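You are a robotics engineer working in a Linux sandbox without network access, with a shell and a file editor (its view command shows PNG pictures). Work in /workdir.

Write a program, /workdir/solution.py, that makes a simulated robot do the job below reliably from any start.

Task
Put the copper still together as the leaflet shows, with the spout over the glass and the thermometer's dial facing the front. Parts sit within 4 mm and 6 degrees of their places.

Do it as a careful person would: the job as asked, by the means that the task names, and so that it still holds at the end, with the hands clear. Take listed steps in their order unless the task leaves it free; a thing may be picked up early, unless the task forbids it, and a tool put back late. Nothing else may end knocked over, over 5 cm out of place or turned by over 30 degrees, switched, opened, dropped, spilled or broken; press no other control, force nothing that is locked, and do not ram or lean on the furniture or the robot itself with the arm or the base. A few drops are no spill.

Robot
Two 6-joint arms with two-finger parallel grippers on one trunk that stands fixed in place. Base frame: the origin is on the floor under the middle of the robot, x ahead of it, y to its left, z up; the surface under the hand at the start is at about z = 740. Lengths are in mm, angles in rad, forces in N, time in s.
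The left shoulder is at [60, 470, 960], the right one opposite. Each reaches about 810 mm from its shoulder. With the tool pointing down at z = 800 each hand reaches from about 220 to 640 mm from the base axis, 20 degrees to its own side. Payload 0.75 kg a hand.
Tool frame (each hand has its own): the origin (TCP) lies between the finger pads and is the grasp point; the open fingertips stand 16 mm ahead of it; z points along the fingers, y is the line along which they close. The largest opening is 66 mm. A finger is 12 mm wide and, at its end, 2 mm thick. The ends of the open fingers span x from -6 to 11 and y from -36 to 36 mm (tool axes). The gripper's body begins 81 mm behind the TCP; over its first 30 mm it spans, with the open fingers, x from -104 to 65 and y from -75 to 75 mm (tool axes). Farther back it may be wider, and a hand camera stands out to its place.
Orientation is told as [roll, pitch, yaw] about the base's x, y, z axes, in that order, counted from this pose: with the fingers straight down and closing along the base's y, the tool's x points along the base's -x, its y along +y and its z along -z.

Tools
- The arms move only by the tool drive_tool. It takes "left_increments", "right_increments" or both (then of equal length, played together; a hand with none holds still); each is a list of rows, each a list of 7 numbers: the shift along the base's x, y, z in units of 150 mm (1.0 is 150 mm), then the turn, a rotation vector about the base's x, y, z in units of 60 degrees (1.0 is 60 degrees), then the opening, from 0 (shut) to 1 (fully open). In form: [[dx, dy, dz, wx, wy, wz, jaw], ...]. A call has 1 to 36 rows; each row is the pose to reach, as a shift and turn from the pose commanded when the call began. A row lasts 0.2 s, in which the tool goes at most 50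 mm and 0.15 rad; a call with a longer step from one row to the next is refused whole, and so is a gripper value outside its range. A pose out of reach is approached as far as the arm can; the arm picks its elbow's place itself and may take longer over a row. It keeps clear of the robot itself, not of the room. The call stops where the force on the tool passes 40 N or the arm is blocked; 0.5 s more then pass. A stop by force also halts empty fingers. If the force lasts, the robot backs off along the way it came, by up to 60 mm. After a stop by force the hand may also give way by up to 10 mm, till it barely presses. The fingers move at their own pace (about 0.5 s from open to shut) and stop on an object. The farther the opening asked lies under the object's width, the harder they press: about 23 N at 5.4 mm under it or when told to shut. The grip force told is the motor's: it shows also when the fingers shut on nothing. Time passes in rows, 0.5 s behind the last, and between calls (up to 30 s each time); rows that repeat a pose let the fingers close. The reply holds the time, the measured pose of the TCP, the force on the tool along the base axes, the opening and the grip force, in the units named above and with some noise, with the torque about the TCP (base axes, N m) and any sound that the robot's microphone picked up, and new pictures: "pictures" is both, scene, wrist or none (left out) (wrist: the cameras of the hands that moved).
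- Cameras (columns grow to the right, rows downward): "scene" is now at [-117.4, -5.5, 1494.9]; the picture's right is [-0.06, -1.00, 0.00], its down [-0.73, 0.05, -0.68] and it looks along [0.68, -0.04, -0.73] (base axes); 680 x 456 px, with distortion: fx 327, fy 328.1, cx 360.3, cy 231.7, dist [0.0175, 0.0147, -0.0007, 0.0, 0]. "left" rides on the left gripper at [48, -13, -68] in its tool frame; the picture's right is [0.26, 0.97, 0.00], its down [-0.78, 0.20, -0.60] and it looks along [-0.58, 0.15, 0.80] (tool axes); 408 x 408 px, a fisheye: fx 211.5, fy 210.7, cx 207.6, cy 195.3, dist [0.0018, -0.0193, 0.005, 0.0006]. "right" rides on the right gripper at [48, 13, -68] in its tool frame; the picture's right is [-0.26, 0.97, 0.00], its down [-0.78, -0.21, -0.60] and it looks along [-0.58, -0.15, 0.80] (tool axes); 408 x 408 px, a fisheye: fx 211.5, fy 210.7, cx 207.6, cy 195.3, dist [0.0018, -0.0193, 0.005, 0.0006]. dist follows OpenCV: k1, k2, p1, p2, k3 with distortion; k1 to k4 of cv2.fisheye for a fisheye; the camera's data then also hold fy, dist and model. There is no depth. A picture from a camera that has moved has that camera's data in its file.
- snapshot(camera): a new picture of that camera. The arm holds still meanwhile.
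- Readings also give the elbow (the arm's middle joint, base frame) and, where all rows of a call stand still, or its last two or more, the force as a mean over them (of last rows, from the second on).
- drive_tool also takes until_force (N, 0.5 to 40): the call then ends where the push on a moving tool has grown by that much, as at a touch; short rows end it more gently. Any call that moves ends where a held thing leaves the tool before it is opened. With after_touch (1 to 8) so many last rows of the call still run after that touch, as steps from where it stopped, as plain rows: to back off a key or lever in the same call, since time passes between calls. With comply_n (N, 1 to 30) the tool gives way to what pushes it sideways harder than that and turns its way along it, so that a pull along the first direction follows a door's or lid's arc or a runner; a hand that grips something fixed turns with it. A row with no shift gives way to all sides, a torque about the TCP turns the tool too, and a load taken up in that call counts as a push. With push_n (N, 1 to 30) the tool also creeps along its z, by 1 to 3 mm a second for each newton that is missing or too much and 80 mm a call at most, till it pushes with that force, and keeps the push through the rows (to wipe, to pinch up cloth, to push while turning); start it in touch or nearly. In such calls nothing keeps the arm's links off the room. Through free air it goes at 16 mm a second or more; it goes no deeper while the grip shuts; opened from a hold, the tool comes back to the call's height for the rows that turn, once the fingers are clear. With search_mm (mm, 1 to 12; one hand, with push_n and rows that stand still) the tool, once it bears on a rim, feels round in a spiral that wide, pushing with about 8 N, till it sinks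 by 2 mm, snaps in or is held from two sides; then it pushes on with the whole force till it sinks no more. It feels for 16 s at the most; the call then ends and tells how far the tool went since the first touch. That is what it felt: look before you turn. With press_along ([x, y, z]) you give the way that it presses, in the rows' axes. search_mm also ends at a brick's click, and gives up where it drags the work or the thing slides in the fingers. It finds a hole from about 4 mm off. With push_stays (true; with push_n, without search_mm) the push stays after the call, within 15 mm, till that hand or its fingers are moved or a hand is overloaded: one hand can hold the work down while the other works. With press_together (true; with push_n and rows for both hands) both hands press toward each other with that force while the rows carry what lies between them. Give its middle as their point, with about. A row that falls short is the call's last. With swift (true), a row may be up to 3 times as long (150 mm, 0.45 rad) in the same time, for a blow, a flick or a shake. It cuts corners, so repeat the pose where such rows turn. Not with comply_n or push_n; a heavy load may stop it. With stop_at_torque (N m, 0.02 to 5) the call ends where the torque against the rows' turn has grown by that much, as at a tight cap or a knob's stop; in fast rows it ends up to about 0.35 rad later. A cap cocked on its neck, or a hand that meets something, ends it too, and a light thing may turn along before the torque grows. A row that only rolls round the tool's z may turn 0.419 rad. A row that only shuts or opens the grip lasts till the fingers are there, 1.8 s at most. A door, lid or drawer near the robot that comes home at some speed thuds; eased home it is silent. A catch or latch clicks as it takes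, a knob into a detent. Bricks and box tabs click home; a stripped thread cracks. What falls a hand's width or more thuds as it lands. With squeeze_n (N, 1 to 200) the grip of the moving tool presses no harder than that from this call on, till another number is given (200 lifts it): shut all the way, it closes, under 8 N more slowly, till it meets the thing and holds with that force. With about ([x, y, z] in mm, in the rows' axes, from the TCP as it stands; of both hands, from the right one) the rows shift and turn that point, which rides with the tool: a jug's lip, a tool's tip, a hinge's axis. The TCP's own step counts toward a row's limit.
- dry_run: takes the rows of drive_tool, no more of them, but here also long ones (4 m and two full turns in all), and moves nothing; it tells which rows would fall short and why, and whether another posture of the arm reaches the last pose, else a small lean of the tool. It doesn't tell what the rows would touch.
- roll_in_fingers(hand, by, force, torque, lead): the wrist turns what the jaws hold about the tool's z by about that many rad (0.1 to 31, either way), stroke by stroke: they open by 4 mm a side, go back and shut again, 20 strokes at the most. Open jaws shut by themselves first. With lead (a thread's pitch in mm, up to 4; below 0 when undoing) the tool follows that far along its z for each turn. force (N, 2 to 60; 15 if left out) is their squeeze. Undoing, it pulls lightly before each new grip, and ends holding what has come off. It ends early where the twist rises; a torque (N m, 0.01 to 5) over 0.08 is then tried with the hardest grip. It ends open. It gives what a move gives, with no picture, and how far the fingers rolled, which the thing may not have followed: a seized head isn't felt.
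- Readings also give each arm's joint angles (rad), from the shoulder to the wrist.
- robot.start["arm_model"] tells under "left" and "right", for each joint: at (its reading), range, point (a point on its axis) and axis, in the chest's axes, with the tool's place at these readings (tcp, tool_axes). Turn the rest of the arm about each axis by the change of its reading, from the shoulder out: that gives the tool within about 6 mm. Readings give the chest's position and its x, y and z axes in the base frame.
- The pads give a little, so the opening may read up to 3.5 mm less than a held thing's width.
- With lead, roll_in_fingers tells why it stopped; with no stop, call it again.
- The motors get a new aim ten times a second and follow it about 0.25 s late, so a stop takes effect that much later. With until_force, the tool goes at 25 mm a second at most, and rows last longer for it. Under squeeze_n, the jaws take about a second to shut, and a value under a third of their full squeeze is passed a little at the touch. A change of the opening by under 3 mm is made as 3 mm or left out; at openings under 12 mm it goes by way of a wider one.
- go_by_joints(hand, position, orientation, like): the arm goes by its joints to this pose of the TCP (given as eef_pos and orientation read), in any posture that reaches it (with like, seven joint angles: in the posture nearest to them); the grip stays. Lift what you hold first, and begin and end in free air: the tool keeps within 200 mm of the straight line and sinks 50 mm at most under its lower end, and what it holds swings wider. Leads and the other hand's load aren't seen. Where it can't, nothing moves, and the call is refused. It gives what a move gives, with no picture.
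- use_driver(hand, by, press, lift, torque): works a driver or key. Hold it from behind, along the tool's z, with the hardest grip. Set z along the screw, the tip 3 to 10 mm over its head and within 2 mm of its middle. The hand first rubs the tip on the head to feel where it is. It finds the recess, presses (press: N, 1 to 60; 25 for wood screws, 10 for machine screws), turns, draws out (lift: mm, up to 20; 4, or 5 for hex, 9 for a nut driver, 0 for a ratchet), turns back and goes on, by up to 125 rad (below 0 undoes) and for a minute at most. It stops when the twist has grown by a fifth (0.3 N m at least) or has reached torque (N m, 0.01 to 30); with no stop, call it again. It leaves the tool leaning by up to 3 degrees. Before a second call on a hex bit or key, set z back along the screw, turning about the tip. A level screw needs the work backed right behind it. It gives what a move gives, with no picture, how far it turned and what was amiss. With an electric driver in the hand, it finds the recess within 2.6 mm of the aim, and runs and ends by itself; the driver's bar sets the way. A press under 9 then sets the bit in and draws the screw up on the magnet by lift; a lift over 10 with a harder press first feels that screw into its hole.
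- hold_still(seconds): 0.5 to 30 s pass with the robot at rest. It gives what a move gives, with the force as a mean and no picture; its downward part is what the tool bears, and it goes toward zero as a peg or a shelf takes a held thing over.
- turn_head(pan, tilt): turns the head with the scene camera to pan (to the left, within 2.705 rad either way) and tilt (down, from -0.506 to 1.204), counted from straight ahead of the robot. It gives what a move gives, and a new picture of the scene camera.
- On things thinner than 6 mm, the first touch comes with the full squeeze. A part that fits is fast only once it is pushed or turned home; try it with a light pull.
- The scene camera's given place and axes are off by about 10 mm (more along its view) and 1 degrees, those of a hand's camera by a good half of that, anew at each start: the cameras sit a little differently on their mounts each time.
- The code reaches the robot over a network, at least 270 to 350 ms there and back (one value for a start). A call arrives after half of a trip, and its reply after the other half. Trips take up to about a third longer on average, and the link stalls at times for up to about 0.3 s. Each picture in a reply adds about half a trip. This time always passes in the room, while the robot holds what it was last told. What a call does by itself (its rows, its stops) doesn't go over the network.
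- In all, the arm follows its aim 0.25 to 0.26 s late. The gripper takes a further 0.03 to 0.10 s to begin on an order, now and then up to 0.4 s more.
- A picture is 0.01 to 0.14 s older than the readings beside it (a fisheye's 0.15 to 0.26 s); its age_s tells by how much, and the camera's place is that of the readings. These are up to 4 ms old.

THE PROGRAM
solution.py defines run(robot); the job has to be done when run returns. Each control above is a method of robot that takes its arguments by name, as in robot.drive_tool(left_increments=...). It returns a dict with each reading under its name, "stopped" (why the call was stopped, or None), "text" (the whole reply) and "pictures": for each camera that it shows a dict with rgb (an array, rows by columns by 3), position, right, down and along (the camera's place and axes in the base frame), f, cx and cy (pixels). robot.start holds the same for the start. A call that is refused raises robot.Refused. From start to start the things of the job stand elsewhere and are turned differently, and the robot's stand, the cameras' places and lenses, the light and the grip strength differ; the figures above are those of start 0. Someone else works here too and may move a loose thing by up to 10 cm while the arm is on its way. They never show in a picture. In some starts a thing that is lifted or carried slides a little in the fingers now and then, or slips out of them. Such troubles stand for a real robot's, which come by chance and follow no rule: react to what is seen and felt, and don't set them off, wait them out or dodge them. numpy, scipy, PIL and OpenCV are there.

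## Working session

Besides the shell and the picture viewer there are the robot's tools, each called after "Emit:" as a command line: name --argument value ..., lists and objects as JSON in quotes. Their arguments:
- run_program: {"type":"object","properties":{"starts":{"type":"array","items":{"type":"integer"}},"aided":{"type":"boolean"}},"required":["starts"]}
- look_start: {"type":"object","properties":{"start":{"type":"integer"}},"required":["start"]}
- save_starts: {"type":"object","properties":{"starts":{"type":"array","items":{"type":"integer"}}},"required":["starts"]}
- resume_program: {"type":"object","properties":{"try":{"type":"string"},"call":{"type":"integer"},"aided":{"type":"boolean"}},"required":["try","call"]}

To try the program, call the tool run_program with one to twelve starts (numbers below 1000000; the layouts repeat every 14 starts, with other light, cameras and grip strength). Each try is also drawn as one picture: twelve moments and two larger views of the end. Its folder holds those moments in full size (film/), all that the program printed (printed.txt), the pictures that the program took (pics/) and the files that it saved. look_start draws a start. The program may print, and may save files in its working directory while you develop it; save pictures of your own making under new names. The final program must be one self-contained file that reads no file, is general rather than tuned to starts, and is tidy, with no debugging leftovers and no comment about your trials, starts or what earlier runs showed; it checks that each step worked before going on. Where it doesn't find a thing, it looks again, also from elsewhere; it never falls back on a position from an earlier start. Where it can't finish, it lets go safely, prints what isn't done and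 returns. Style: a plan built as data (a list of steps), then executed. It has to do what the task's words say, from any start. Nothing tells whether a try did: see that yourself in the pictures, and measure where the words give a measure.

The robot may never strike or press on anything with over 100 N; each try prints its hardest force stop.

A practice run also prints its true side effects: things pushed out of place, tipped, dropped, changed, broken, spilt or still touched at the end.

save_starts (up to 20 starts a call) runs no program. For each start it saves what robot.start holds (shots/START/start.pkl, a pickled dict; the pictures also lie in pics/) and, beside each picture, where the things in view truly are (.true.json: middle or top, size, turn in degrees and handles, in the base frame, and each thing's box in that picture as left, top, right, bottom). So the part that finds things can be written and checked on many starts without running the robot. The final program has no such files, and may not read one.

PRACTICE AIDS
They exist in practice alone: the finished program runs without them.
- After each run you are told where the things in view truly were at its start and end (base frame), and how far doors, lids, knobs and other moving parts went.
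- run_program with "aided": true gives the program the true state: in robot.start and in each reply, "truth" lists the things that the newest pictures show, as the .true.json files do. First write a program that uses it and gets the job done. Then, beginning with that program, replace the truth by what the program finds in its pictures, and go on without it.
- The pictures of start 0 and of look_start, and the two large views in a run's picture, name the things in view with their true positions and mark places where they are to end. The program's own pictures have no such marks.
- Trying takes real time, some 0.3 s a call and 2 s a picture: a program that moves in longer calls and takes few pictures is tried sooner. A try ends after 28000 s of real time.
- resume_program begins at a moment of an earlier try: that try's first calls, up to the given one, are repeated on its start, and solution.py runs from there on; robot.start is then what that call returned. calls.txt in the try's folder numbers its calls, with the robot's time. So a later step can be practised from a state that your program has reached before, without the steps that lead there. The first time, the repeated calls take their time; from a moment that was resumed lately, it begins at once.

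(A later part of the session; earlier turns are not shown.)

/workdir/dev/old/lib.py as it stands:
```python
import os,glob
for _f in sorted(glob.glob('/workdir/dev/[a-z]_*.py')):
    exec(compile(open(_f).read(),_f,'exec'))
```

```bash
cd /workdir; cat dev/lib.py; cat dev/k_run.py
```

```text
import os,glob,pickle,time
os.environ.setdefault('OPENBLAS_NUM_THREADS','1')
DEVS=dict(out=None,shots=[],truth={},verbose=False,clock=0,save=False,n=0,calls=0,raw=[],follows=[],checks={},resume=None)
def note(*a): print(*a,file=DEVS['out'],flush=True)
for _f in sorted(glob.glob('/workdir/dev/[a-z]_*.py')):
    exec(compile(open(_f).read(),_f,'exec'))
cv2.setNumThreads(1)
np.set_printoptions(precision=1,suppress=True,linewidth=200)
NAMES={'still base':'base','spirit burner':'burner','iron trivet':'trivet','copper pot':'pot','onion head':'head','tasting glass':'glass','cooling bucket':'bucket','swan neck pipe':'pipe','pipe holder':'holder','dial thermometer':'thermometer'}
CEN=dict(base=(0,0,39.5),burner=(0,0,18),trivet=(0,3.5,29),pot=(0,0,44),head=(0,0,39),glass=(0,0,24),bucket=(20.5,0,52),pipe=(0,0,47.5),holder=(0,0,30),thermometer=(0,0,-8.5))
def true_pose(t):
    n=NAMES[t['name']]; R=rot_z(t['yaw']*DEG)
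    if n=='thermometer' and t['tilt']>80: R=R@rot_x((90 if t['yaw'] in(-32,-52,-5) else -90)*DEG)
    elif n=='thermometer' and t['tilt']>40: R=R@rot_y((-1 if t['yaw']==-107 else 1)*t['tilt']*DEG)
    return n,pose(np.array(t['centre'])-R@CEN[n],R)
def take_truth(reply):
    for t in reply.get('truth') or []:
        if t['name'] in NAMES: DEVS['truth'][NAMES[t['name']]]=t
def err(name,place):
    t=DEVS['truth'].get(name)
    if t is None: return '-'
    T=true_pose(t)[1]; place=KIT[name].likest(place,T)
    return f"{carry(place,CEN[name])-t['centre']} yaw {wrap(heading(place)-heading(T))/DEG:.1f} tilt {np.arccos(np.clip(place[2,2],-1,1))/DEG:.1f}/{t['tilt']}"
import copy
def dev_shot(w,picture,reply):
    take_truth(reply); DEVS['n']+=1; picture.n=DEVS['n']; picture.marks=[]; picture.log=[]
    if DEVS['save']:
        d=dict(reply['pictures'][picture.eye.split()[0]]); d['rgb']=cv2.imencode('.png',d['rgb'])[1]
        st={k:v for k,v in w.__dict__.items() if k not in('robot','arms','picture','album')}
        pickle.dump(dict(pic=d,eye=picture.eye,state=st,truth=dict(DEVS['truth']),arms={h:(a.joints,a.width) for h,a in w.arms.items()}),open(f'w{picture.n:03d}.pkl','wb'))
def restore(f):
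    d=pickle.load(open(f,'rb')); w=World.__new__(World); w.__dict__.update(d['state'])
    class A: pass
    w.arms={}
    for h,(j,wd) in d['arms'].items(): a=A(); a.joints,a.width=j,wd; w.arms[h]=a
    d['pic']['rgb']=cv2.imdecode(d['pic']['rgb'],1); p=Picture(d['pic']); p.eye=d['eye']; p.marks=[]; p.log=[]; p.n=0; p.seen={}; p.missed=set(); w.picture=p; w.album=[]; DEVS['truth']=d['truth']; w.snapshot=lambda c:p
    return w,p
def dev_fit(w,picture,name,fit):
    e=fit.edges; px=picture.project(carry(inverse(w.place(picture.eye))@fit.place@inverse(fit.at),e.points))
    picture.marks.append((name,px,e.support(np.sum((px-e.pixels)*e.normal,1),1.)))
    picture.log.append(f'{name[:4]} {fit.support:.2f}/{fit.surprise:.1f}'+('' if name in HANDS or KIT[name].symmetry==ROUND or fit.shows_turn else '~'))
def dev_miss(w,picture,name,fit):
    if fit.count: picture.log.append(f'{name[:4].upper()}! {fit.support:.2f}/{fit.surprise:.1f}'); picture.marks.append((name,fit.edges.pixels,np.zeros(len(fit.edges))-1))
def dev_looked(w,picture,seen,focus):
    note(f'   #{picture.n} c{DEVS["calls"]} {picture.eye[0]}',' '.join(picture.log),*([focus[0],err(focus[0],w.place(focus[0]))] if focus and focus[0] in w.parts() else []))
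    if DEVS['save']: cv2.imwrite(f'v{picture.n:03d}.jpg',drawn(picture))
def dev_trial(name,score,place,fit):
    if DEVS['verbose']>1: note(f'        trial {name} {score:.2f} sup {fit.support:.2f} n {fit.count}',fit.place[:3,3],err(name,fit.place))
def dev_side(w,picture):
    t=DEVS['truth'].get('thermometer')
    return '' if t is None else 'true: '+('dial' if carry(inverse(true_pose(t)[1]),w.place(picture.eye)[:3,3])[1]<0 else 'back')
def dev_seat(name):
    t=DEVS['truth']
    if name not in t or 'base' not in t: return ''
    T=inverse(true_pose(t['base'])[1])@true_pose(t[name])[1]
    return f"true {T[:3,3]} yaw {heading(T)/DEG:.0f} tilt {t[name]['tilt']}"
def drawn(picture,scale=2):
    im=cv2.resize(picture.rgb[:,:,::-1].astype(np.uint8),None,fx=scale,fy=scale,interpolation=cv2.INTER_CUBIC)
    for name,px,s in picture.marks:
        for u,v in zip(px,s): cv2.circle(im,tuple((((u+.5)*scale-.5)*8).round().astype(int)),5,(0,255,0) if v>.3 else (255,0,255) if v>=0 else (0,0,255),-1,cv2.LINE_AA,3)
    return np.ascontiguousarray(im[::-1,::-1]) if picture.fisheye else im
def dev_follow(arm,start,path,aims,moved,done,free):
    w=DEVS.get('worker')
    DEVS['follows'].append(dict(hand=arm.hand,call=DEVS['calls'],start=start,path=np.array(path),aims=np.array(aims),moved=moved,sides=arm.sides.copy(),play=arm.play.copy(),end=arm.joints,done=done,free=free,held=w and w.world.held(arm.hand)))
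def dev_check(name,text):
    if DEVS['checks'].get(name) is None or DEVS.get('final'): note('  check',name,text,dev_seat(name))
    DEVS['checks'][name]=text
def dev_checkpoint(worker,step):
    DEVS['worker']=worker; DEVS['checks'].pop(getattr(step,'name',None),None)
    note(f'STEP c{DEVS["calls"]} t{DEVS["clock"]:.0f}',step.text,'unsure:',[n for n in KIT if worker.world.trust.get(n)!=SURE and n!='leaflet'])
    if DEVS['save']:
        objs=[worker,worker.world,*worker.world.arms.values()]; r=worker.robot; pic=worker.world.picture; worker.world.picture=None; worker.world.album=[]
        for o in objs: o.robot=None
        for a in worker.world.arms.values(): a.reply=None
        pickle.dump((worker,DEVS['n'],DEVS['calls'],DEVS['truth']),open(f'c{DEVS["calls"]:03d}.pkl','wb'))
        for o in objs: o.robot=r
        worker.world.picture=pic
        pickle.dump((DEVS['raw'],DEVS['follows']),open('raw.pkl','wb'))
def dev_resume(worker):
    if not DEVS['resume']: return worker
    r=worker.robot; worker,DEVS['n'],DEVS['calls'],DEVS['truth']=pickle.load(open(DEVS['resume'],'rb'))
    for o in [worker,worker.world,*worker.world.arms.values()]: o.robot=r
    return worker
class Spy:
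    def __init__(s,r):
        s.r=r; s.start=r.start; s.Refused=r.Refused
        if DEVS['resume']: s.start=pickle.load(open(os.path.dirname(DEVS['resume'])+'/start.pkl','rb'))
        pickle.dump(dict(s.start),open('start.pkl','wb'))
    def __getattr__(s,k):
        def f(**kw):
            if time.time()-DEVS['t0']>DEVS['cap'] or os.path.exists('/workdir/dev/ABORT'): raise RuntimeError('dev time cap')
            r=getattr(s.r,k)(**kw); DEVS['calls']+=1; take_truth(r); DEVS['clock']=r.get('clock',DEVS['clock'])
            DEVS['raw'].append((DEVS['calls'],k,kw,{a:b for a,b in r.items() if a not in('pictures','truth','text')}))
            snd=[l for l in r.get('text','').split('\n') if 'sound' in l.lower() or 'heard' in l.lower()]
            if snd: note('SOUND',DEVS['calls'],snd)
            return r
        return f
def dev_run(robot,job=None,resume=None):
    import traceback
    DEVS['t0']=time.time(); DEVS['cap']=3000; DEVS['out']=open('out.txt','w'); DEVS['save']=True; DEVS['resume']=resume and '/workdir/runs/'+resume; take_truth(robot.start); t=time.time()
    try:
        (job or run)(Spy(robot))
        DEVS['final']=True
        if not job: [s.done(DEVS['worker']) for s in PLAN]
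    except Exception: traceback.print_exc(file=DEVS['out']); print('CRASH')
    pickle.dump((DEVS['raw'],DEVS['follows']),open('raw.pkl','wb'))
    note('END clock',DEVS['clock'],'real',round(time.time()-t),'cpu',round(time.process_time()))


# ---------------------------------------------------------------- the job

MOST_ATTEMPTS = 10
MOST_OFF, MOST_ASKEW = 3.5, 4.5 * DEG


class Survey:
    text = "find the base and the parts"

    @staticmethod
    def done(worker):
        return worker.world.table is not None

    @staticmethod
    def attempt(worker):
        worker.survey()


class Seat:
    """One step of the leaflet: a part, its place on the base, the turns of it that are as good,
    and the part that covers it later."""

    def __init__(self, name, at, entry, turns=1, mates=(), lean=0.0, under=None):
        self.name, self.text, self.under = name, f"put the {name} in its place", under
        self.needed = [name, "base", *(other for _, other, _ in mates)]
        station = Station("base", pose(at), entry, mates, lean)
        self.goals = [station.turned(k * 2 * np.pi / turns) for k in range(turns)]

    def done(self, worker):
        world = worker.world
        if any(world.trust.get(name) != SURE for name in self.needed) or world.frames.parent[self.name] in HANDS:
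            return False
        place, goal = world.frames.between(self.name, "base"), self.goals[0]
        sideways, high = goal.miss(world, world.place(self.name))
        tilt, turn = np.arccos(min(place[2, 2], 1)), wrap(heading(place), 2 * np.pi / len(self.goals)) * (len(self.goals) < ROUND)
        dev_check(self.name, f"{sideways:.1f} {high:.1f} mm tilt {tilt / DEG:.1f} turn {turn / DEG:.1f}")  # DEV
        seated = max(sideways, abs(high)) < MOST_OFF and max(tilt - 1.5 * goal.lean, abs(turn)) < MOST_ASKEW
        return seated or world.roofed(self.name)

    def topmost(self, world):
        """The step whose part has to come off before this one's can be moved; this step if none."""
        above = next((step for step in PLAN if isinstance(step, Seat) and step.name == self.under), None)
        if above and above.name in world.trust and above.goals[0].miss(world, world.place(above.name))[0] < 25:
            return above.topmost(world)
        return self

    def attempt(self, worker):
        world = worker.world
        if world.frames.parent.get(self.name) == "base" and self.name not in worker.confirmed:
            world.doubt(self.name)
        if self.name not in map(world.held, HANDS) or any(world.trust.get(name) != SURE for name in self.needed):
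            worker.put_away()
            worker.account(*self.needed)
            if next_step(worker) is not self:
                return
        top, goal = self.topmost(world), self.goals[0]
        if top is not self:
            worker.bring(top.name, table_stations(world, top.name))
        elif goal.lean and world.frames.parent[self.name] not in HANDS and max(goal.miss(world, world.place(self.name))) < MOST_OFF + 2:
            worker.turn_in_place(self.name, goal)
        else:
            turned = [goal.turned(a, REGRIP_COST + abs(a)) for a in np.arange(-150, 181, 30) * DEG if goal.lean and a]
            worker.bring(self.name, self.goals + turned, lambda: table_stations(world, self.name))


class Inspect:
    text = "check the whole still"

    @staticmethod
    def done(worker):
        return worker.inspected

    @staticmethod
    def attempt(worker):
        world, tried = worker.world, []
        for point, distance in (((-85, 0, 90), 170), ((90, 0, 70), 170), ((-40, 0, 240), 130)):
            hand = worker.view(carry(world.place("base"), point), distance, tried, world.place("base")[:3, 1])
            if hand:
                world.look(hand)
        worker.inspected = True


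PLAN = [
    Survey,
    Seat("burner", (-85, 0, 16.3), 4, ROUND, under="trivet"),
    Seat("trivet", (-85, 0, 8.2), 8, 3, under="pot"),
    Seat("pot", (-85, 0, 58), 8, 2, [((0, 0, 0), "trivet", (0, 0, 50))], under="head"),
    Seat("head", (-85, 0, 134), 12, ROUND, [((0, 0, 11.6), "pot", (0, 0, 87.6))], under="pipe"),
    Seat("glass", (131.3, 0, 16.3), 4, ROUND, under="bucket"),
    Seat("bucket", (55.1, 0, 72.6), 6, under="pipe"),
    Seat("pipe", (-15, 0, 164), 12, 1, [((-PIN_X, 0, 48.2), "head", (0, 0, 77.9)), ((PIN_X, 0, 12.2), "bucket", (0, 0, 103.6))],
         under="thermometer"),
    Seat("thermometer", (-55, 0, 280), 13, 1, [((0, 0, -20.8), "pipe", (-40, 0, 95.4))], lean=3 * DEG),
    Inspect,
]


def next_step(worker):
    return next((step for step in PLAN if not step.done(worker)), None)


def run(robot):
    worker = Worker(robot)
    worker = dev_resume(worker)  # DEV
    attempts = dict.fromkeys(PLAN, 0)
    while step := next_step(worker):
        if attempts[step] == MOST_ATTEMPTS:
            break
        attempts[step] += 1
        dev_checkpoint(worker, step)  # DEV
        try:
            step.attempt(worker)
        except (Hitch, robot.Refused) as hitch:
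            note("HITCH", hitch)  # DEV
    for action in (worker.put_away, lambda: worker.park(*HANDS)):
        try:
            action()
        except (Hitch, robot.Refused) as hitch:
            print(hitch)
    for step in PLAN:
        if not step.done(worker):
            print("Not done:", step.text)
```

```bash
cd /workdir; cat dev/a_geo.py dev/d_parts.py
```

```text
import functools
import itertools

import cv2
import numpy as np
from scipy.interpolate import CubicSpline
from scipy.ndimage import distance_transform_edt
from scipy.spatial import ConvexHull
from scipy.spatial.transform import Rotation

DEG = np.pi / 180
UP = np.array([0.0, 0.0, 1.0])
TABLE_Z = 740.0
HANDS = ("left", "right")


# ---------------------------------------------------------------- rigid motions


def unit(v):
    v = np.asarray(v, float)
    return v / (np.linalg.norm(v, axis=-1, keepdims=True) + 1e-12)


def around(angle, radius=1.0, z=0.0):
    return np.array([radius * np.cos(angle), radius * np.sin(angle), z])


def rot_x(a):
    c, s = np.cos(a), np.sin(a)
    return np.array([[1, 0, 0], [0, c, -s], [0, s, c]])


def rot_y(a):
    c, s = np.cos(a), np.sin(a)
    return np.array([[c, 0, s], [0, 1, 0], [-s, 0, c]])


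def rot_z(a):
    c, s = np.cos(a), np.sin(a)
    return np.array([[c, -s, 0], [s, c, 0], [0, 0, 1]])


def rot_exp(w):
    return cv2.Rodrigues(np.array(w, float))[0]


def rot_log(rot):
    return Rotation.from_matrix(rot).as_rotvec()


def turn_onto(a, b):
    """The least turn that takes the direction `a` to `b`."""
    return Rotation.align_vectors([b], [a])[0].as_matrix()


def pose(pos=(0, 0, 0), rot=np.eye(3)):
    t = np.eye(4)
    t[:3, :3], t[:3, 3] = rot, pos
    return t


def inverse(t):
    return pose(-t[:3, 3] @ t[:3, :3], t[:3, :3].T)


def carry(t, points):
    return np.asarray(points, float) @ t[:3, :3].T + t[:3, 3]


def twist(d):
    return pose(d[:3], rot_exp(d[3:]))


def untwist(t):
    return np.r_[t[:3, 3], rot_log(t[:3, :3])]


def shifted(t, by):
    return pose(by) @ t


def swivelled(t, angle):
    return pose(t[:3, 3], rot_z(angle) @ t[:3, :3])


def heading(t):
    return np.arctan2(t[1, 0], t[0, 0])


def wrap(a, period=2 * np.pi):
    return (a + period / 2) % period - period / 2


def gap(a, b):
    """Distance and angle between two poses."""
    cos = (np.sum(a[:3, :3] * b[:3, :3]) - 1) / 2
    return np.linalg.norm(a[:3, 3] - b[:3, 3]), np.arccos(np.clip(cos, -1, 1))


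def blend(a, b, share):
    turn = rot_exp(share * rot_log(b[:3, :3] @ a[:3, :3].T))
    return pose(a[:3, 3] + share * (b[:3, 3] - a[:3, 3]), turn @ a[:3, :3])


def transfer(t):
    """Matrix that takes a small motion told in the frame `t` to the frame that holds it."""
    m = np.zeros((6, 6))
    m[:3, :3] = m[3:, 3:] = t[:3, :3]
    m[:3, 3:] = np.cross(t[:3, 3], t[:3, :3].T).T
    return m


def variance(shift, turn):
    """Covariance of a small motion from its spreads (mm, degrees), one or three of each."""
    return np.diag(np.r_[np.ones(3) * shift, np.ones(3) * turn * DEG] ** 2)


def thin_out(points, step):
    """Indices of the first point in each cube of that size."""
    cells = np.floor(points / step).astype(np.int64) @ [1, 1 << 20, 1 << 40]
    return np.sort(np.unique(cells, return_index=True)[1])


def carry_all(poses, points):
    """The points as each of many poses carries them."""
    return points @ poses[:, :3, :3].transpose(0, 2, 1) + poses[:, None, :3, 3]


# ---------------------------------------------------------------- the gripper

FINGERTIP, MAX_OPENING = 16.0, 66.0
TAKING, LEAVING = 16.0, 8.0  # how much wider than a part the jaws are opened
FINGERS_AT = np.array([2.5, 0.0, 0.0])  # the gripper's frame, midway along the fingertips' width, from the TCP
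LENS_AT = np.array([45.5, 0.0, -68.0])
PALM = Shape(box("robot", (-106, 63), (-75, 75), (-125, -81)), box("robot", (-60, 45), (-45, 45), (-230, -125)),
             box("robot", (40, 68), (-30, 30), (-81, -72)))
PLATFORM = Shape(box("robot", (-100, 170), (-560, 560), (TABLE_Z, 880)))


@functools.lru_cache(32)
def jaws(width):
    """The two fingers in the gripper's frame."""
    blade = [(-5.3, 0, 16), (5.3, 0, 16), (-8.5, 2, 16), (4.4, 2, 16),
             (-31, 6.9, -58), (26.4, 6.9, -58), (-19, 31.3, -58), (20.2, 31.3, -58)]
    root = [(x, y, z) for x, z in ((15, -44), (28, -55), (28, -62), (22, -80), (-12, -80), (-12, -50)) for y in (0, 26)]
    pieces = []
    for side, (corners, sharp_from) in itertools.product((1, -1), ((blade, -38), (root, 0))):
        piece = block("robot", (np.array(corners) + (0, width / 2, 0)) * (1, side, 1))
        piece.creases = piece.creases[piece.creases[:, 0, 2] > sharp_from]
        pieces.append(piece)
    return Shape(*pieces)


@functools.lru_cache(32)
def gripper_points(width):
    """Points on the gripper, densest at the fingertips, and the extra room that each should have."""
    fine, coarse = jaws(width).cloud(5.0)[0], jaws(width).cloud(10.0)[0]
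    points = np.r_[fine[fine[:, 2] > -15], coarse[coarse[:, 2] <= -15], PALM.cloud(24.0)[0]]
    return points, np.minimum(0.07 * (FINGERTIP - points[:, 2]), 10)


def opening_for(width, slack):
    return np.minimum(np.round(width) + slack, MAX_OPENING)


def pinches(centre, axis, width, closing, beyond=7.0, drawback=0.0, step=8):
    """Grips that close along `closing`, lean by every angle to `axis` and reach that far beyond `centre`."""
    grips = []
    for side, lean in itertools.product((1, -1), np.arange(0, 360, step) * DEG):
        y = side * unit(closing)
        z = rot_exp(lean * y) @ -unit(axis)
        grips.append((pose(np.array(centre) + (beyond - FINGERTIP) * z, np.c_[np.cross(y, z), y, z]), width, drawback))
    return grips


def bar_pinches(centre, axis, width, beyond=7.0, drawback=0.0):
    closings = [rot_exp(a * unit(axis)) @ (0, 1, 0) for a in np.arange(0, 180, 10) * DEG]
    return [grip for closing in closings for grip in pinches(centre, axis, width, closing, beyond, drawback)]


# ---------------------------------------------------------------- the kit

ROUND = 36
LEG_ANGLES = np.array([90, 210, 330]) * DEG
PIN_X = 70.15


class Part:
    """A thing's shape, its symmetry about its own z, its grips, the other sides that it can rest on,
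    the tips that the hand's camera should see while it is held, and how far closing fingers may turn it."""

    def __init__(self, pieces, symmetry=1, pinches=(), downs=(), tips=(), swivel=0):
        self.shape, self.symmetry, self.pinches, self.tips = Shape(*pieces), symmetry, pinches, np.array(tips, float)
        self.swivels = np.unique([-swivel, 0, swivel]) * DEG
        self.cloud, self.paint = self.shape.cloud(np.clip(self.shape.radius / 22, 1.5, 3.5))
        self.coarse = self.cloud[thin_out(self.cloud, np.clip(self.shape.radius / 8, 4, 10))]
        self.rests = [self.resting(down) for down in ((0, 0, -1), *downs)]

    def grips(self):
        """Poses of the gripper in the part's frame that leave it room, with their widths and drawbacks."""
        places, widths, drawbacks = (np.array(column) for column in zip(*self.pinches))
        room = np.full(len(places), FAR)
        for width in np.unique(widths):
            some = widths == width
            for opening in (opening_for(width, LEAVING), opening_for(width, TAKING)):
                points, pad = gripper_points(opening)
                room[some] = np.minimum(room[some], (self.shape.distance(carry_all(places[some], points)) - pad / 2).min(1))
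        places, widths, drawbacks = places[room > 1.2], widths[room > 1.2], drawbacks[room > 1.2]
        return places, widths, drawbacks, np.array([self.hidden(place, width) for place, width in zip(places, widths)])

    def hidden(self, grip, width):
        """The share of the tips that the camera can't see in this grip."""
        if not len(self.tips):
            return 0.0
        eye = carry(grip, LENS_AT)
        rays = unit(self.tips - eye)
        depth = cast_all([(self.shape, np.eye(4)), (jaws(round(width)), grip)], eye, rays)[0]
        return np.mean((depth < np.linalg.norm(self.tips - eye, axis=1) - 10) | (rays @ unit(grip[:3, 3] - eye) < 0.62))

    def likest(self, place, other):
        """The pose that looks the same as `place` and is turned most like `other`."""
        turn = place[:3, :3].T @ other[:3, :3]
        spin = np.arctan2(turn[1, 0] - turn[0, 1], turn[0, 0] + turn[1, 1])
        return place @ pose(rot=rot_z(spin if self.symmetry == ROUND else spin - wrap(spin, 2 * np.pi / self.symmetry)))

    def turns(self, place, step):
        """The turns about the vertical, that many degrees apart, that make the part look different."""
        return np.arange(0, 360 / (self.symmetry if place[2, 2] > 0.95 else 1), step) * DEG

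    def tumbles(self):
        """The part on the table with every side down, as it may lean on something after a fall."""
        spins = lambda tilt: np.linspace(0, 2 * np.pi / self.symmetry, int(16 * np.sin(tilt) / self.symmetry) + 1, False)
        return [self.resting(around(spin, np.sin(tilt), -np.cos(tilt))) for tilt in np.arange(0, 181, 20) * DEG for spin in spins(tilt)]

    def resting(self, down):
        rot = turn_onto(down, -UP)
        return pose((0, 0, TABLE_Z - np.min(self.shape.faces @ rot[2])), rot)


def wall_pinches(radius, z, width, angles, beyond, drawback=0.0):
    return [grip for a in angles for grip in pinches(around(a, radius, z), UP, width, around(a), beyond, drawback)]


def make_base():
    holes = [lathe(("pit", (0, 16.2), (5, 16.3)), ("pit", (0, 16.4))).at(pose(around(a, 53.2) - (85, 0, 0)))
             for a in LEG_ANGLES]
    pedestal = lathe(("iron", (0, 16.3), (23.9, 16.3)), ("iron", (23.9, 17)), ("iron", (7.7, 32.5)),
                     ("iron", (7.7, 68.7)), ("iron", (44.8, 68.7)), ("iron", (44.8, 79.3)),
                     ("iron", (41.3, 79.3)), ("iron", (41.3, 73)), ("iron", (0, 73)))
    return Part([box("walnut", (-165.1, 165.1), (-72.1, 72.1), (0, 16.3)), *holes, pedestal.at(pose((55.1, 0, 0))),
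                 hoop("brass", 27.2, 3.2, (-85, 0, 19)), hoop("brass", 19.8, 3.2, (131.3, 0, 19))])


def make_burner():
    body = lathe(("brass", (0, 0), (23.95, 0)), ("brass", (23.95, 16.7)), ("brass", (5.4, 25.1)),
                 ("brass", (5.4, 29.9)), ("brass", (3.2, 29.9)), ("steel", (3.2, 34)), ("steel", (0, 34)))
    grips = bar_pinches((0, 0, 13), UP, 47.9, 4.5) + bar_pinches((0, 0, 17), UP, 47.9, 5.5, 1.5)
    return Part([body], ROUND, grips + bar_pinches((0, 0, 31), UP, 9.5, 2.0, 5.0), [(1, 0, 0)])


def make_trivet():
    band = lathe(("iron", (46.3, 42), (50.1, 42)), ("iron", (50.1, 57.6)), ("iron", (46.3, 57.6)),
                 ("iron", (46.3, 42)), ("iron", (46.4, 42)))
    legs = [rod("iron", 3.55, 0, 54.5).at(pose(around(a, 53.4))) for a in LEG_ANGLES]
    angles = (LEG_ANGLES[:, None] + np.arange(24, 97, 12) * DEG).ravel()
    grips = wall_pinches(48.2, 51, 3.8, angles, 7.0) + wall_pinches(48.2, 47, 3.8, angles, 4.0, 2.0)
    grips += [grip for a in LEG_ANGLES for grip in pinches(around(a, 53.4, 24), UP, 7.1, around(a + 90 * DEG), 6.0, 4.0)]
    return Part([band, *legs], 3, grips, [(0, -0.95, -0.29)])


def make_pot():
    body = lathe(("copper", (0, 0), (36.5, 0)),
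                 ("copper", (53.3, 6.7), (60.85, 32), (57.15, 50), (42.4, 64.9), (26.5, 70.5)),
                 ("copper", (26.5, 87.6)), ("copper", (23.2, 87.6)), ("hollow", (23.2, 60)), ("hollow", (0, 60)))
    loop = rounded([(50, -18.2, 45.15), (78.85, -18.2, 58.35), (78.85, 18.2, 58.35), (50, 18.2, 45.15)], 14.7)
    handles = [tube("brass", 2.75, loop, (-13.2, 0, 28.85)).at(pose(rot=rot_z(a))) for a in (0, np.pi)]
    return Part([body, *handles], 2, bar_pinches((0, 0, 81), UP, 52.6, 6))


def make_head():
    body = lathe(("copper", (0, 0), (21.1, 0)), ("copper", (21.1, 18.9)),
                 ("copper", (38.4, 20), (44.1, 30), (37.2, 42), (20, 52), (11.7, 60.3)))
    return Part([body, socket(10.5, 6.45, 60.3, 77.9)], ROUND, bar_pinches((0, 0, 70), UP, 21), [(0.76, 0, -0.65)])


def make_glass():
    body = lathe(("glass", (0, 0), (16.5, 0)), ("glass", (19.7, 46)), ("glass", (18.2, 46)),
                 ("glass", (15, 5)), ("glass", (0, 5)))
    grips = bar_pinches((0, 0, 39), UP, 39) + wall_pinches(17.2, 48, 7.0, np.arange(0, 360, 10) * DEG, 6.3, 2.0)
    return Part([body, hoop("cobalt", 18.8, 2.8, (0, 0, 47.1))], ROUND, grips)


def make_bucket():
    body = lathe(("copper", (0, 0), (39.3, 0)), ("copper", (40.5, 82.3)), ("copper", (36.7, 82.3)),
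                 ("hollow", (36.7, 50)), ("hollow", (0, 50)))
    spout = tube("copper", 3.4, rounded([(36, 0, 16.1), (72.3, 0, 14.7), (77.9, 0, 3.1)], 5))
    return Part([body, hoop("copper", 38.8, 3.7, (0, 0, 82.3)), socket(10.65, 6.35, 82.2, 103.6), spout],
                1, bar_pinches((0, 0, 95), UP, 21.2) + bar_pinches((0, 0, 101), UP, 21.2, 6.0, 4.0))


def make_pipe():
    neck = [(-70.2, 54), (-70.1, 64), (-65, 73), (-53, 75.6), (-40, 74.6), (-10, 68.3), (20, 60.4), (48, 51.7),
            (61.1, 45.6), (68.9, 36), (70.2, 26), (70.2, 17.7)]
    ends = [lathe(round_end("brass", 5.45, z - 0.8), ("brass", (5.45, z + 12.4)), ("brass", (8.9, z + 12.4)),
                  ("brass", (8.9, z + 18.1)), ("brass", (0, z + 18.1))).at(pose((x, 0, 0)))
            for x, z in ((PIN_X, 0), (-PIN_X, 36.2))]
    grips = bar_pinches((-3, 0, 66.5), unit((1, 0, -0.255)), 11.9, 9) + bar_pinches((-40, 0, 89), UP, 13.3, 3.5, 1.0)
    grips += pinches((-3, 0, 66.5), (0, 1, 0), 11.9, (0.25, 0, 0.97), 3.5, 3.0) + pinches((-40, 0, 89), UP, 13.3, (1, 0, 0), 0.5, 3.0)
    return Part([tube("copper", 5.95, [(x, 0, z) for x, z in neck]), *ends, socket(6.65, 2.85, 72, 95.4).at(pose((-40, 0, 0)))],
                1, grips, [(0, 1, 0), (0, -1, 0)], [(PIN_X, 0, 14), (-PIN_X, 0, 50)])


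def make_thermometer():
    case = lathe(("steel", (0, -5.6), (16.6, -5.6)), ("chrome", (16.6, 5.6)), ("steel", (0, 5.6)))
    stem = lathe(round_end("chrome", 2.1, -34), ("chrome", (2.1, -16)), ("chrome", (0, -16)))
    grips = pinches((0, 0, 0), UP, 11.4, (0, 1, 0), 5) + pinches((0, 0, 0), UP, 11.4, (0, 1, 0), -5, 1.0, 4)
    for a, beyond in itertools.product(np.arange(-45, 46, 15) * DEG, (2.0, 0.3)):
        grips += pinches((0, 0, 0), (0, 1, 0), 33.4, (np.cos(a), 0, np.sin(a)), beyond, 0.9 + a * a - 0.3 * beyond)
    return Part([case.at(pose(rot=rot_x(90 * DEG))), stem], 2, grips,
                [(0, 1, 0), (0, -1, 0), (0.89, 0, -0.46), (-0.89, 0, -0.46)], [(0, 0, z) for z in (-33, -29, -25)], 14)


def make_holder():
    return Part([box("pine", (-117.6, 117.6), (-32, 32), (0, 23.5)), box("pine", (-113.9, -81.9), (-16, 16), (23.5, 59.5))])


def make_leaflet():
    return Part([block("paper", [(x + d, y, z) for x, z in ((0, 0), (120, 270)) for y in (-210, 210) for d in (0, 3)])])


KIT = {"leaflet": make_leaflet(), "base": make_base(), "pot": make_pot(), "bucket": make_bucket(), "head": make_head(),
       "holder": make_holder(), "burner": make_burner(), "glass": make_glass(), "trivet": make_trivet(),
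       "pipe": make_pipe(), "thermometer": make_thermometer()}
```

```bash
cd /workdir; cat dev/h_world.py
```

```text
# ---------------------------------------------------------------- what the robot knows

ROUGH, SEEN, SURE = range(3)  # how well a part's pose is known
DIAL_MARKS = 0.06  # unevenness of the light on a face from which it counts as the dial
PERCHES = {"pipe": pose((-27.5, 0, 12)), "thermometer": pose((94, 0, 46.5))}  # in the holder
WELL = pose((-40, 0, 116))  # the thermometer's place in the pipe


def on_table(part, place, shift, turn):
    """Covariance of a part's pose when it may lie anywhere near, but flat on the table."""
    spin = 0 if part.symmetry == ROUND and place[2, 2] > 0.99 else turn
    to_own = transfer(pose(rot=place[:3, :3].T))
    return to_own @ variance((shift, shift, 0.3), (0.2, 0.2, spin)) @ to_own.T


class World:
    """The arms, the cameras and the parts, with their poses kept up to date from pictures."""

    def __init__(self, robot):
        self.robot, self.frames = robot, Frames()
        self.arms = {hand: Arm(robot, hand) for hand in HANDS}
        self.mounts, self.synced, self.trust = {}, {}, {}
        self.table, self.picture, self.touched = None, None, set()
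        self.album, self.lead, self.dial_odds = [], 0.0, 0.0  # the views of the thermometer, and what they tell
        self.frames.put("scene camera", None, np.eye(4), variance((8, 8, 12), 1.0))
        for hand, arm in self.arms.items():
            chain = [(f"{hand} stand", variance(6, 0.6))]
            chain += [(f"{hand} joint {k}", variance(0, 2.2 * np.eye(3)[axis])) for k, (_, axis) in enumerate(JOINTS)]
            chain += [(f"{hand} flange", variance(3, 1.5)), (hand, SWAY), (f"{hand} camera", variance((4, 4, 5), 0.6))]
            for (name, cov), parent in zip(chain, [None] + [name for name, _ in chain]):
                self.frames.put(name, parent, np.eye(4), cov)
            self.mounts[hand] = inverse(arm.tool) @ Picture(robot.start["pictures"][hand]).told
            self.frames.given[f"{hand} stand"] = pose(SHOULDER[hand])
            self.frames.given[f"{hand} flange"] = pose(FINGERS_AT + (0, 0, WRIST_TO_TCP))
            self.frames.given[f"{hand} camera"] = pose(-FINGERS_AT) @ self.mounts[hand]
            self.synced[hand] = arm.joints
            self.sync(hand)

    def place(self, name):
        return self.frames.place(name)

    def parts(self):
        return [name for name in KIT if name in self.trust]

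    def centre(self, name):
        return carry(self.place(name), KIT[name].shape.centre)

    def lowest(self, name):
        return carry(self.place(name), KIT[name].coarse)[:, 2].min()

    def held(self, hand):
        return next((name for name in self.parts() if self.frames.parent[name] == hand), None)

    def sync(self, hand):
        joints = self.arms[hand].joints
        self.frames.fade(hand, np.exp(-np.abs(joints - self.synced[hand]).max() / 0.4), SWAY)
        self.synced[hand] = joints
        for k, angle in enumerate(joints):
            self.frames.given[f"{hand} joint {k}"] = link(k, angle)

    def calibration(self, hand):
        """What lies before and behind the nominal arm, and the offsets of its joints."""
        own = self.frames.own
        before = self.place(f"{hand} stand") @ pose(-SHOULDER[hand])
        behind = pose(FINGERS_AT) @ own[f"{hand} flange"] @ own[hand]
        return before, behind, np.array([rot_log(own[f"{hand} joint {k}"][:3, :3]).sum() for k in range(6)])

    def joints_for(self, hand, grippers):
        before, behind, offsets = self.calibration(hand)
        return joints_for(hand, inverse(before) @ grippers @ inverse(behind)) - offsets

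    def grippers_at(self, hand, path):
        before, behind, offsets = self.calibration(hand)
        return before @ tool_at(hand, path + offsets) @ behind

    def shape(self, name):
        return jaws(round(4 * self.arms[name].width) / 4) if name in HANDS else KIT[name].shape

    def bodies(self, eye, but=None):
        """The posed shapes that may show in a camera."""
        bodies = [(self.shape(name), self.place(name)) for name in (*self.parts(), *HANDS) if name != but]
        return bodies + [(PLATFORM, np.eye(4))] + [(PALM, self.place(hand)) for hand in HANDS if eye != f"{hand} camera"]

    def obstacles(self, but=None):
        things = [(KIT[name].shape, self.place(name)) for name in self.parts() if name != but]
        return things + [(PLATFORM, np.eye(4))]

    def snapshot(self, camera):
        reply = self.robot.snapshot(camera=camera)
        picture = Picture(reply["pictures"][camera])
        picture.eye, picture.seen, picture.missed, self.picture = f"{camera} camera", {}, set(), picture
        if camera in HANDS:
            self.arms[camera].joints = joints_for(camera, picture.told @ inverse(self.mounts[camera]))
            self.sync(camera)
        else:
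            self.frames.given[picture.eye] = picture.told
        dev_shot(self, picture, reply)  # DEV
        return picture

    def fit(self, picture, name, looseness=0.0, start=None):
        cov = self.frames.spread(name, picture.eye) + looseness
        others = self.bodies(picture.eye, name)
        return Fit(picture, self.place(picture.eye), self.shape(name), others, self.place(name), cov, start)

    def accept(self, picture, name, fit):
        dev_fit(self, picture, name, fit)  # DEV
        self.frames.update(name, picture.eye, inverse(self.place(picture.eye)) @ fit.place, fit.weight, fit.pull)
        picture.seen[name] = fit
        if name == "thermometer" and picture.fisheye:
            self.read_dial(picture)

    def track(self, picture, name, may_jump=False):
        """Corrects a pose from the picture, and notes in it whether the thing showed where it was expected."""
        fit, held = self.fit(picture, name), self.frames.parent[name] in HANDS
        if may_jump:
            jump = variance(4, 6) if KIT[name].pinches else on_table(KIT[name], self.place(name), 5, 3)
            loose = self.fit(picture, name, jump)
            if loose.support > max(fit.support + (0.08 if held else 0.15), FIRM_SUPPORT) or fit.surprise > MOST_SURPRISE:
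                note("      jump", name, f"{fit.support:.2f} {fit.surprise:.1f} -> {loose.support:.2f}", untwist(inverse(self.place(name)) @ loose.place) / (1, 1, 1, DEG, DEG, DEG))  # DEV
                self.frames.loosen(name, jump)
                fit = loose
        if fit.support > GOOD_SUPPORT and fit.surprise < MOST_SURPRISE:
            return self.accept(picture, name, fit)
        dev_miss(self, picture, name, fit)  # DEV
        if fit.count > (20 if held else 80) and name in KIT and picture.fisheye and not POOR_SUPPORT < fit.support <= GOOD_SUPPORT:
            picture.missed.add(name)

    def swing(self, picture, name):
        """Looks for a held part that has swung round between the fingers."""
        hand = self.frames.parent[name]
        pinch, camera, others = self.place(hand) @ pose((0, 0, FINGERTIP - 6)), self.place(picture.eye), self.bodies(picture.eye, name)
        places = [pinch @ pose(rot=rot_y(a)) @ inverse(pinch) @ self.place(name) for a in np.arange(-108, 109, 12) * DEG]
        fit = max((Fit(picture, camera, KIT[name].shape, others, place, variance(5, 6)) for place in places),
                  key=lambda fit: fit.support * min(fit.count, 60))
        note("      swing", name, f"{fit.support:.2f}", untwist(inverse(self.place(name)) @ fit.place) / (1, 1, 1, DEG, DEG, DEG))  # DEV
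        if fit.support > FIRM_SUPPORT:
            self.frames.put(name, hand, inverse(self.place(hand)) @ fit.place, variance(5, 6))
            self.accept(picture, name, fit)
            picture.missed.discard(name)

    def perch(self, name):
        """The place that the holder has for a part, if any."""
        return self.place("holder") @ PERCHES[name] if name in PERCHES and "holder" in self.trust else None

    def borne(self, name, place):
        """Whether the table or the holder can bear a part in this pose."""
        if self.perch(name) is None:
            return True
        if carry(place, KIT[name].cloud)[:, 2].min() > TABLE_Z + 6:
            return np.linalg.norm((self.perch(name) - place)[:2, 3]) < 22
        return np.any(np.abs(carry(inverse(self.place("holder")), place[:3, 3]))[:2] > (117, 32))

    def search(self, picture, name, area, rests, loose, refuted):
        """The likeliest pose of a part in the area: its merit, the pose before the fit, its covariance and the fit."""
        part, camera, others = KIT[name], self.place(picture.eye), self.bodies(picture.eye, name)
        search = Search(picture, camera, others, self.table, part, area, carry(rests[0], part.shape.centre)[2])
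        found = [(score, place) for score, place in search.candidates(rests, 3 if loose else 6, refuted)
                 if loose or self.borne(name, place)]
        top = max([score for score, _ in found], default=0)

        def examine(place):
            cov = variance(15, 12) if loose else on_table(part, place, 30, 15)
            self.frames.put("guess", None, place, cov)
            fit = Fit(picture, camera, part.shape, others, place, self.frames.spread("guess", picture.eye), place)
            merit = fit.support + (0.4 if picture.fisheye else 1.0) * search.slide(fit.place, 0)[0] / top
            dev_trial(name, merit, place, fit)  # DEV
            return merit, place, cov, fit

        trials = [examine(place) for score, place in found[:20 if loose else 10] if score > max(0.3 * top, 0)]
        if trials and part.symmetry != ROUND and part.pinches and not loose:
            _, place, _, fit = max(trials, key=lambda trial: trial[0])
            for _, spun in search.spins(fit.place):
                trials.append(examine(pose((*spun[:2, 3], place[2, 3]), rot_z(heading(spun @ inverse(place))) @ place[:3, :3])))
        return max(trials, key=lambda trial: trial[0], default=None)

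    def search_faint(self, picture, area, refuted):
        """Like `search`, for the thermometer, whose edges only stand out over several pictures."""
        part, picture.camera, picture.others = KIT["thermometer"], self.place(picture.eye), self.bodies(picture.eye, "thermometer")
        self.album = [*self.album[-5:], picture]
        charts = [Chart(view, view.camera, view.others, self.table, area, TABLE_Z + 12, 3) for view in self.album]
        spots = charts[0].spots(sum(chart.roundness(view) for chart, view in zip(charts, self.album)), 17, 6, refuted)
        starts = [shifted(part.rests[k], (*spot, 0)) for spot in spots for k in (0, 1, 3)]
        hosts = {"holder": PERCHES["thermometer"], "thermometer": np.eye(4)} | ({"pipe": WELL} if "thermometer" in self.touched else {})
        starts += [self.place(name) @ local for name, local in hosts.items() if self.trust.get(name)]
        place, count, rival = poll(self.album, part, starts or part.rests[:1], self.obstacles("thermometer"))
        self.lead, cov = count - rival, variance(2, 5) if "thermometer" in self.touched else on_table(part, place, 2, 8)
        self.frames.put("guess", None, place, cov)
        note(f"      poll {len(self.album)} views {count:.0f}/{rival:.0f}", err("thermometer", place))  # DEV
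        return count, place, cov, Fit(picture, picture.camera, part.shape, picture.others, place, self.frames.spread("guess", picture.eye), place)

    def find(self, picture, name, centre=None, reach=0.0, refuted=()):
        """Searches the table, or the area round `centre`, for a part and tracks it; tells whether it showed."""
        part, area = KIT[name], self.table if centre is None else centre[:2] + np.array([[-reach], [reach]])
        aloft, faint = centre is not None and centre[2] > TABLE_Z + 75 and name in self.touched, name == "thermometer"
        if faint:
            best = self.search_faint(picture, area, refuted)
        else:
            perched = [shifted(part.rests[0], PERCHES[name][:3, 3] * UP)] if self.perch(name) is not None else []
            rests = part.rests if name in self.touched else part.rests[:1]
            best = None if aloft else self.search(picture, name, area, rests + perched, False, refuted)
        if name in self.touched and part.pinches and (best is None or best[3].support < (0.5 if faint else 0.8)):
            rests = [shifted(rest, UP * (centre[2] - carry(rest, part.shape.centre)[2] if aloft else 6)) for rest in part.tumbles]
            other = self.search(picture, name, area, rests, True, refuted)
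            if best is None or other and other[3].support > best[3].support + 0.1:
                best = other
        if best is None or best[3].support < (GOOD_SUPPORT if faint else FIRM_SUPPORT if picture.fisheye else GOOD_SUPPORT / 3):
            return False
        _, place, cov, fit = best
        alike = part.likest(fit.place, self.place(name)) if name in self.trust else None
        near = alike is not None and np.all(np.less(gap(alike, self.place(name)), (6, 20 * DEG) if faint else (40, 30 * DEG)))
        again = self.fit(picture, name, start=alike) if near else not fit.shows_turn and picture.seen.get(name)
        if not (again and again.surprise < MOST_SURPRISE and again.support > fit.support - (0.15 if faint or not near else 0.04)):
            self.forget(name)
            self.frames.put(name, None, place, cov)
            self.accept(picture, name, fit)
        elif name not in picture.seen:
            self.accept(picture, name, again)
        self.trust[name] = max(self.trust.get(name, ROUGH), SEEN if picture.fisheye else ROUGH)
        return True

    def settled(self, name):
        """Whether the newest picture leaves no doubt about which way a part is turned."""
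        turns = np.diag(self.frames.spread(name, self.picture.eye))[3:5 if KIT[name].symmetry == ROUND else 6]
        if name == "thermometer":
            plain = self.dial_odds > 1 and (self.frames.parent[name] or len(self.album) > (2 if self.lead > 6 else 4))
            turns = turns[2:] if self.frames.parent[name] else turns
        else:
            plain = KIT[name].symmetry == ROUND or name in self.picture.seen and self.picture.seen[name].shows_turn
        return plain and turns.max() < ((1.5 if self.frames.parent[name] else 4) * DEG) ** 2

    def roofed(self, name):
        """Whether a part stands under the pot, where it hardly shows and can't get away."""
        if name not in ("burner", "trivet") or self.frames.parent[name] != "base" or not self.trust.get("pot"):
            return False
        over = self.place("pot")[:3, 3] - self.place(name)[:3, 3]
        return np.hypot(*over[:2]) < 20 and over[2] > 30

    def doubt(self, *names):
        for name in names:
            if name in self.trust and not self.roofed(name):
                self.trust[name] = min(self.trust[name], SEEN)

    def doubt_near(self, point, reach):
        near = [name for name in self.parts() if name != "leaflet" and self.frames.parent[name] not in HANDS
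                and np.linalg.norm((self.centre(name) - point)[:2]) < reach + KIT[name].shape.radius]
        self.doubt(*near)
        self.touched.update(near)

    def forget(self, name):
        self.trust.pop(name, None)
        if name == "thermometer":
            self.dial_odds = 0.0

    def drop(self, name):
        """Reckons with a part having fallen from where it was last known to be."""
        below = self.centre(name) * (1, 1, 0)
        self.forget(name)
        self.frames.put(name, None, shifted(KIT[name].rests[0], below), variance(100, 90))
        self.trust[name] = ROUGH
        self.doubt_near(below, 120)

    def jostle(self, *names):
        """Allows for these things having shifted a little at a touch."""
        for name in set(names):
            self.frames.loosen(name, variance(0.3, 0.3) if KIT[name].pinches else on_table(KIT[name], self.place(name), 0.5, 0.2) / 2)

    def read_dial(self, picture):
        """Tells the thermometer's dial from its plain back by the marks on it, and turns the estimate to suit."""
        camera, place = self.place(picture.eye), self.place("thermometer")
        eye = carry(inverse(place), camera[:3, 3])
        x, z = np.mgrid[-13:13.1, -13:13.1].reshape(2, -1)
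        face = np.c_[x, np.full(len(x), 5.6 * np.sign(eye[1])), z][np.hypot(x, z) < 13.2]
        pixels, rays = picture.project(carry(inverse(camera) @ place, face)), carry(place, face) - camera[:3, 3]
        depth = cast_all(self.bodies(picture.eye, "thermometer"), camera[:3, 3], unit(rays))[0]
        shown = picture.inside(pixels) & (depth > np.linalg.norm(rays, axis=1))
        size = shown.mean() * abs(unit(eye)[1]) * (150 / np.linalg.norm(eye)) ** 2
        if shown.mean() < 0.9 or abs(unit(eye)[1]) < 0.35 or size < 0.25:
            return
        light = np.log(picture.sample(pixels[shown])[:, 1] + 14)
        trend = np.c_[face[shown], face[shown] ** 2]
        marks = np.std(light - trend @ np.linalg.lstsq(trend, light, rcond=None)[0])
        self.dial_odds += np.clip(2 * np.log(marks / DIAL_MARKS), -1.5, 1.5) * -np.sign(eye[1])
        note(f"      dial marks {marks:.3f} size {size:.2f} side {np.sign(eye[1])} odds {self.dial_odds:.1f}", dev_side(self, picture))  # DEV
        if self.dial_odds < 0:
            self.frames.respin("thermometer", pose(rot=rot_z(np.pi)))
            self.dial_odds *= -1

    def prominence(self, picture, name):
        """How large a part shows in a picture, roughly."""
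        points = carry(self.frames.between(name, picture.eye), KIT[name].coarse)
        shown = picture.inside(picture.project(points), 12).mean()
        return shown, np.sqrt(shown) * KIT[name].shape.radius / np.linalg.norm(points, axis=1).mean()

    def look(self, hand, *focus):
        """Takes a picture with a hand's camera and corrects all that shows in it; returns the names of those things."""
        picture, held = self.snapshot(hand), self.held(hand)
        if held:
            self.frames.loosen(held, variance(0.3, 0.4))
            self.track(picture, held, True)
            if held not in picture.seen:
                self.swing(picture, held)
        else:
            self.track(picture, hand)
        sizes = {name: self.prominence(picture, name) for name in self.parts() if name not in ("leaflet", held)}
        for name in sorted(sizes, key=lambda name: -sizes[name][1]):
            shown, size = sizes[name]
            if self.trust[name] > ROUGH and (size > 0.09 or name in focus):
                self.track(picture, name, name in focus)
                if name in picture.missed and (shown > 0.9 or name in focus):
                    self.doubt(name)
            elif name not in (*self.touched, *focus, "thermometer") and shown > (0.85 if KIT[name].pinches else 0.55) and size > 0.12:
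                self.find(picture, name, self.centre(name), 60)
        dev_looked(self, picture, picture.seen, focus)  # DEV
        return picture.seen

    def overview(self, names, refuted=()):
        """Roughly places these parts from a picture of the whole table; returns those that showed."""
        picture = self.snapshot("scene")
        if self.table is None:
            self.table = table_corners(picture, self.place(picture.eye))
        for name in self.parts():
            if self.trust[name] == SURE and self.frames.parent[name] not in HANDS:
                self.track(picture, name)
        found = []
        for name in names:
            perch = None if name in self.touched or refuted else self.perch(name)
            if self.find(picture, name, None if perch is None else perch[:3, 3], 40, refuted):
                found.append(name)
        dev_looked(self, picture, picture.seen, list(names))  # DEV
        return found
```

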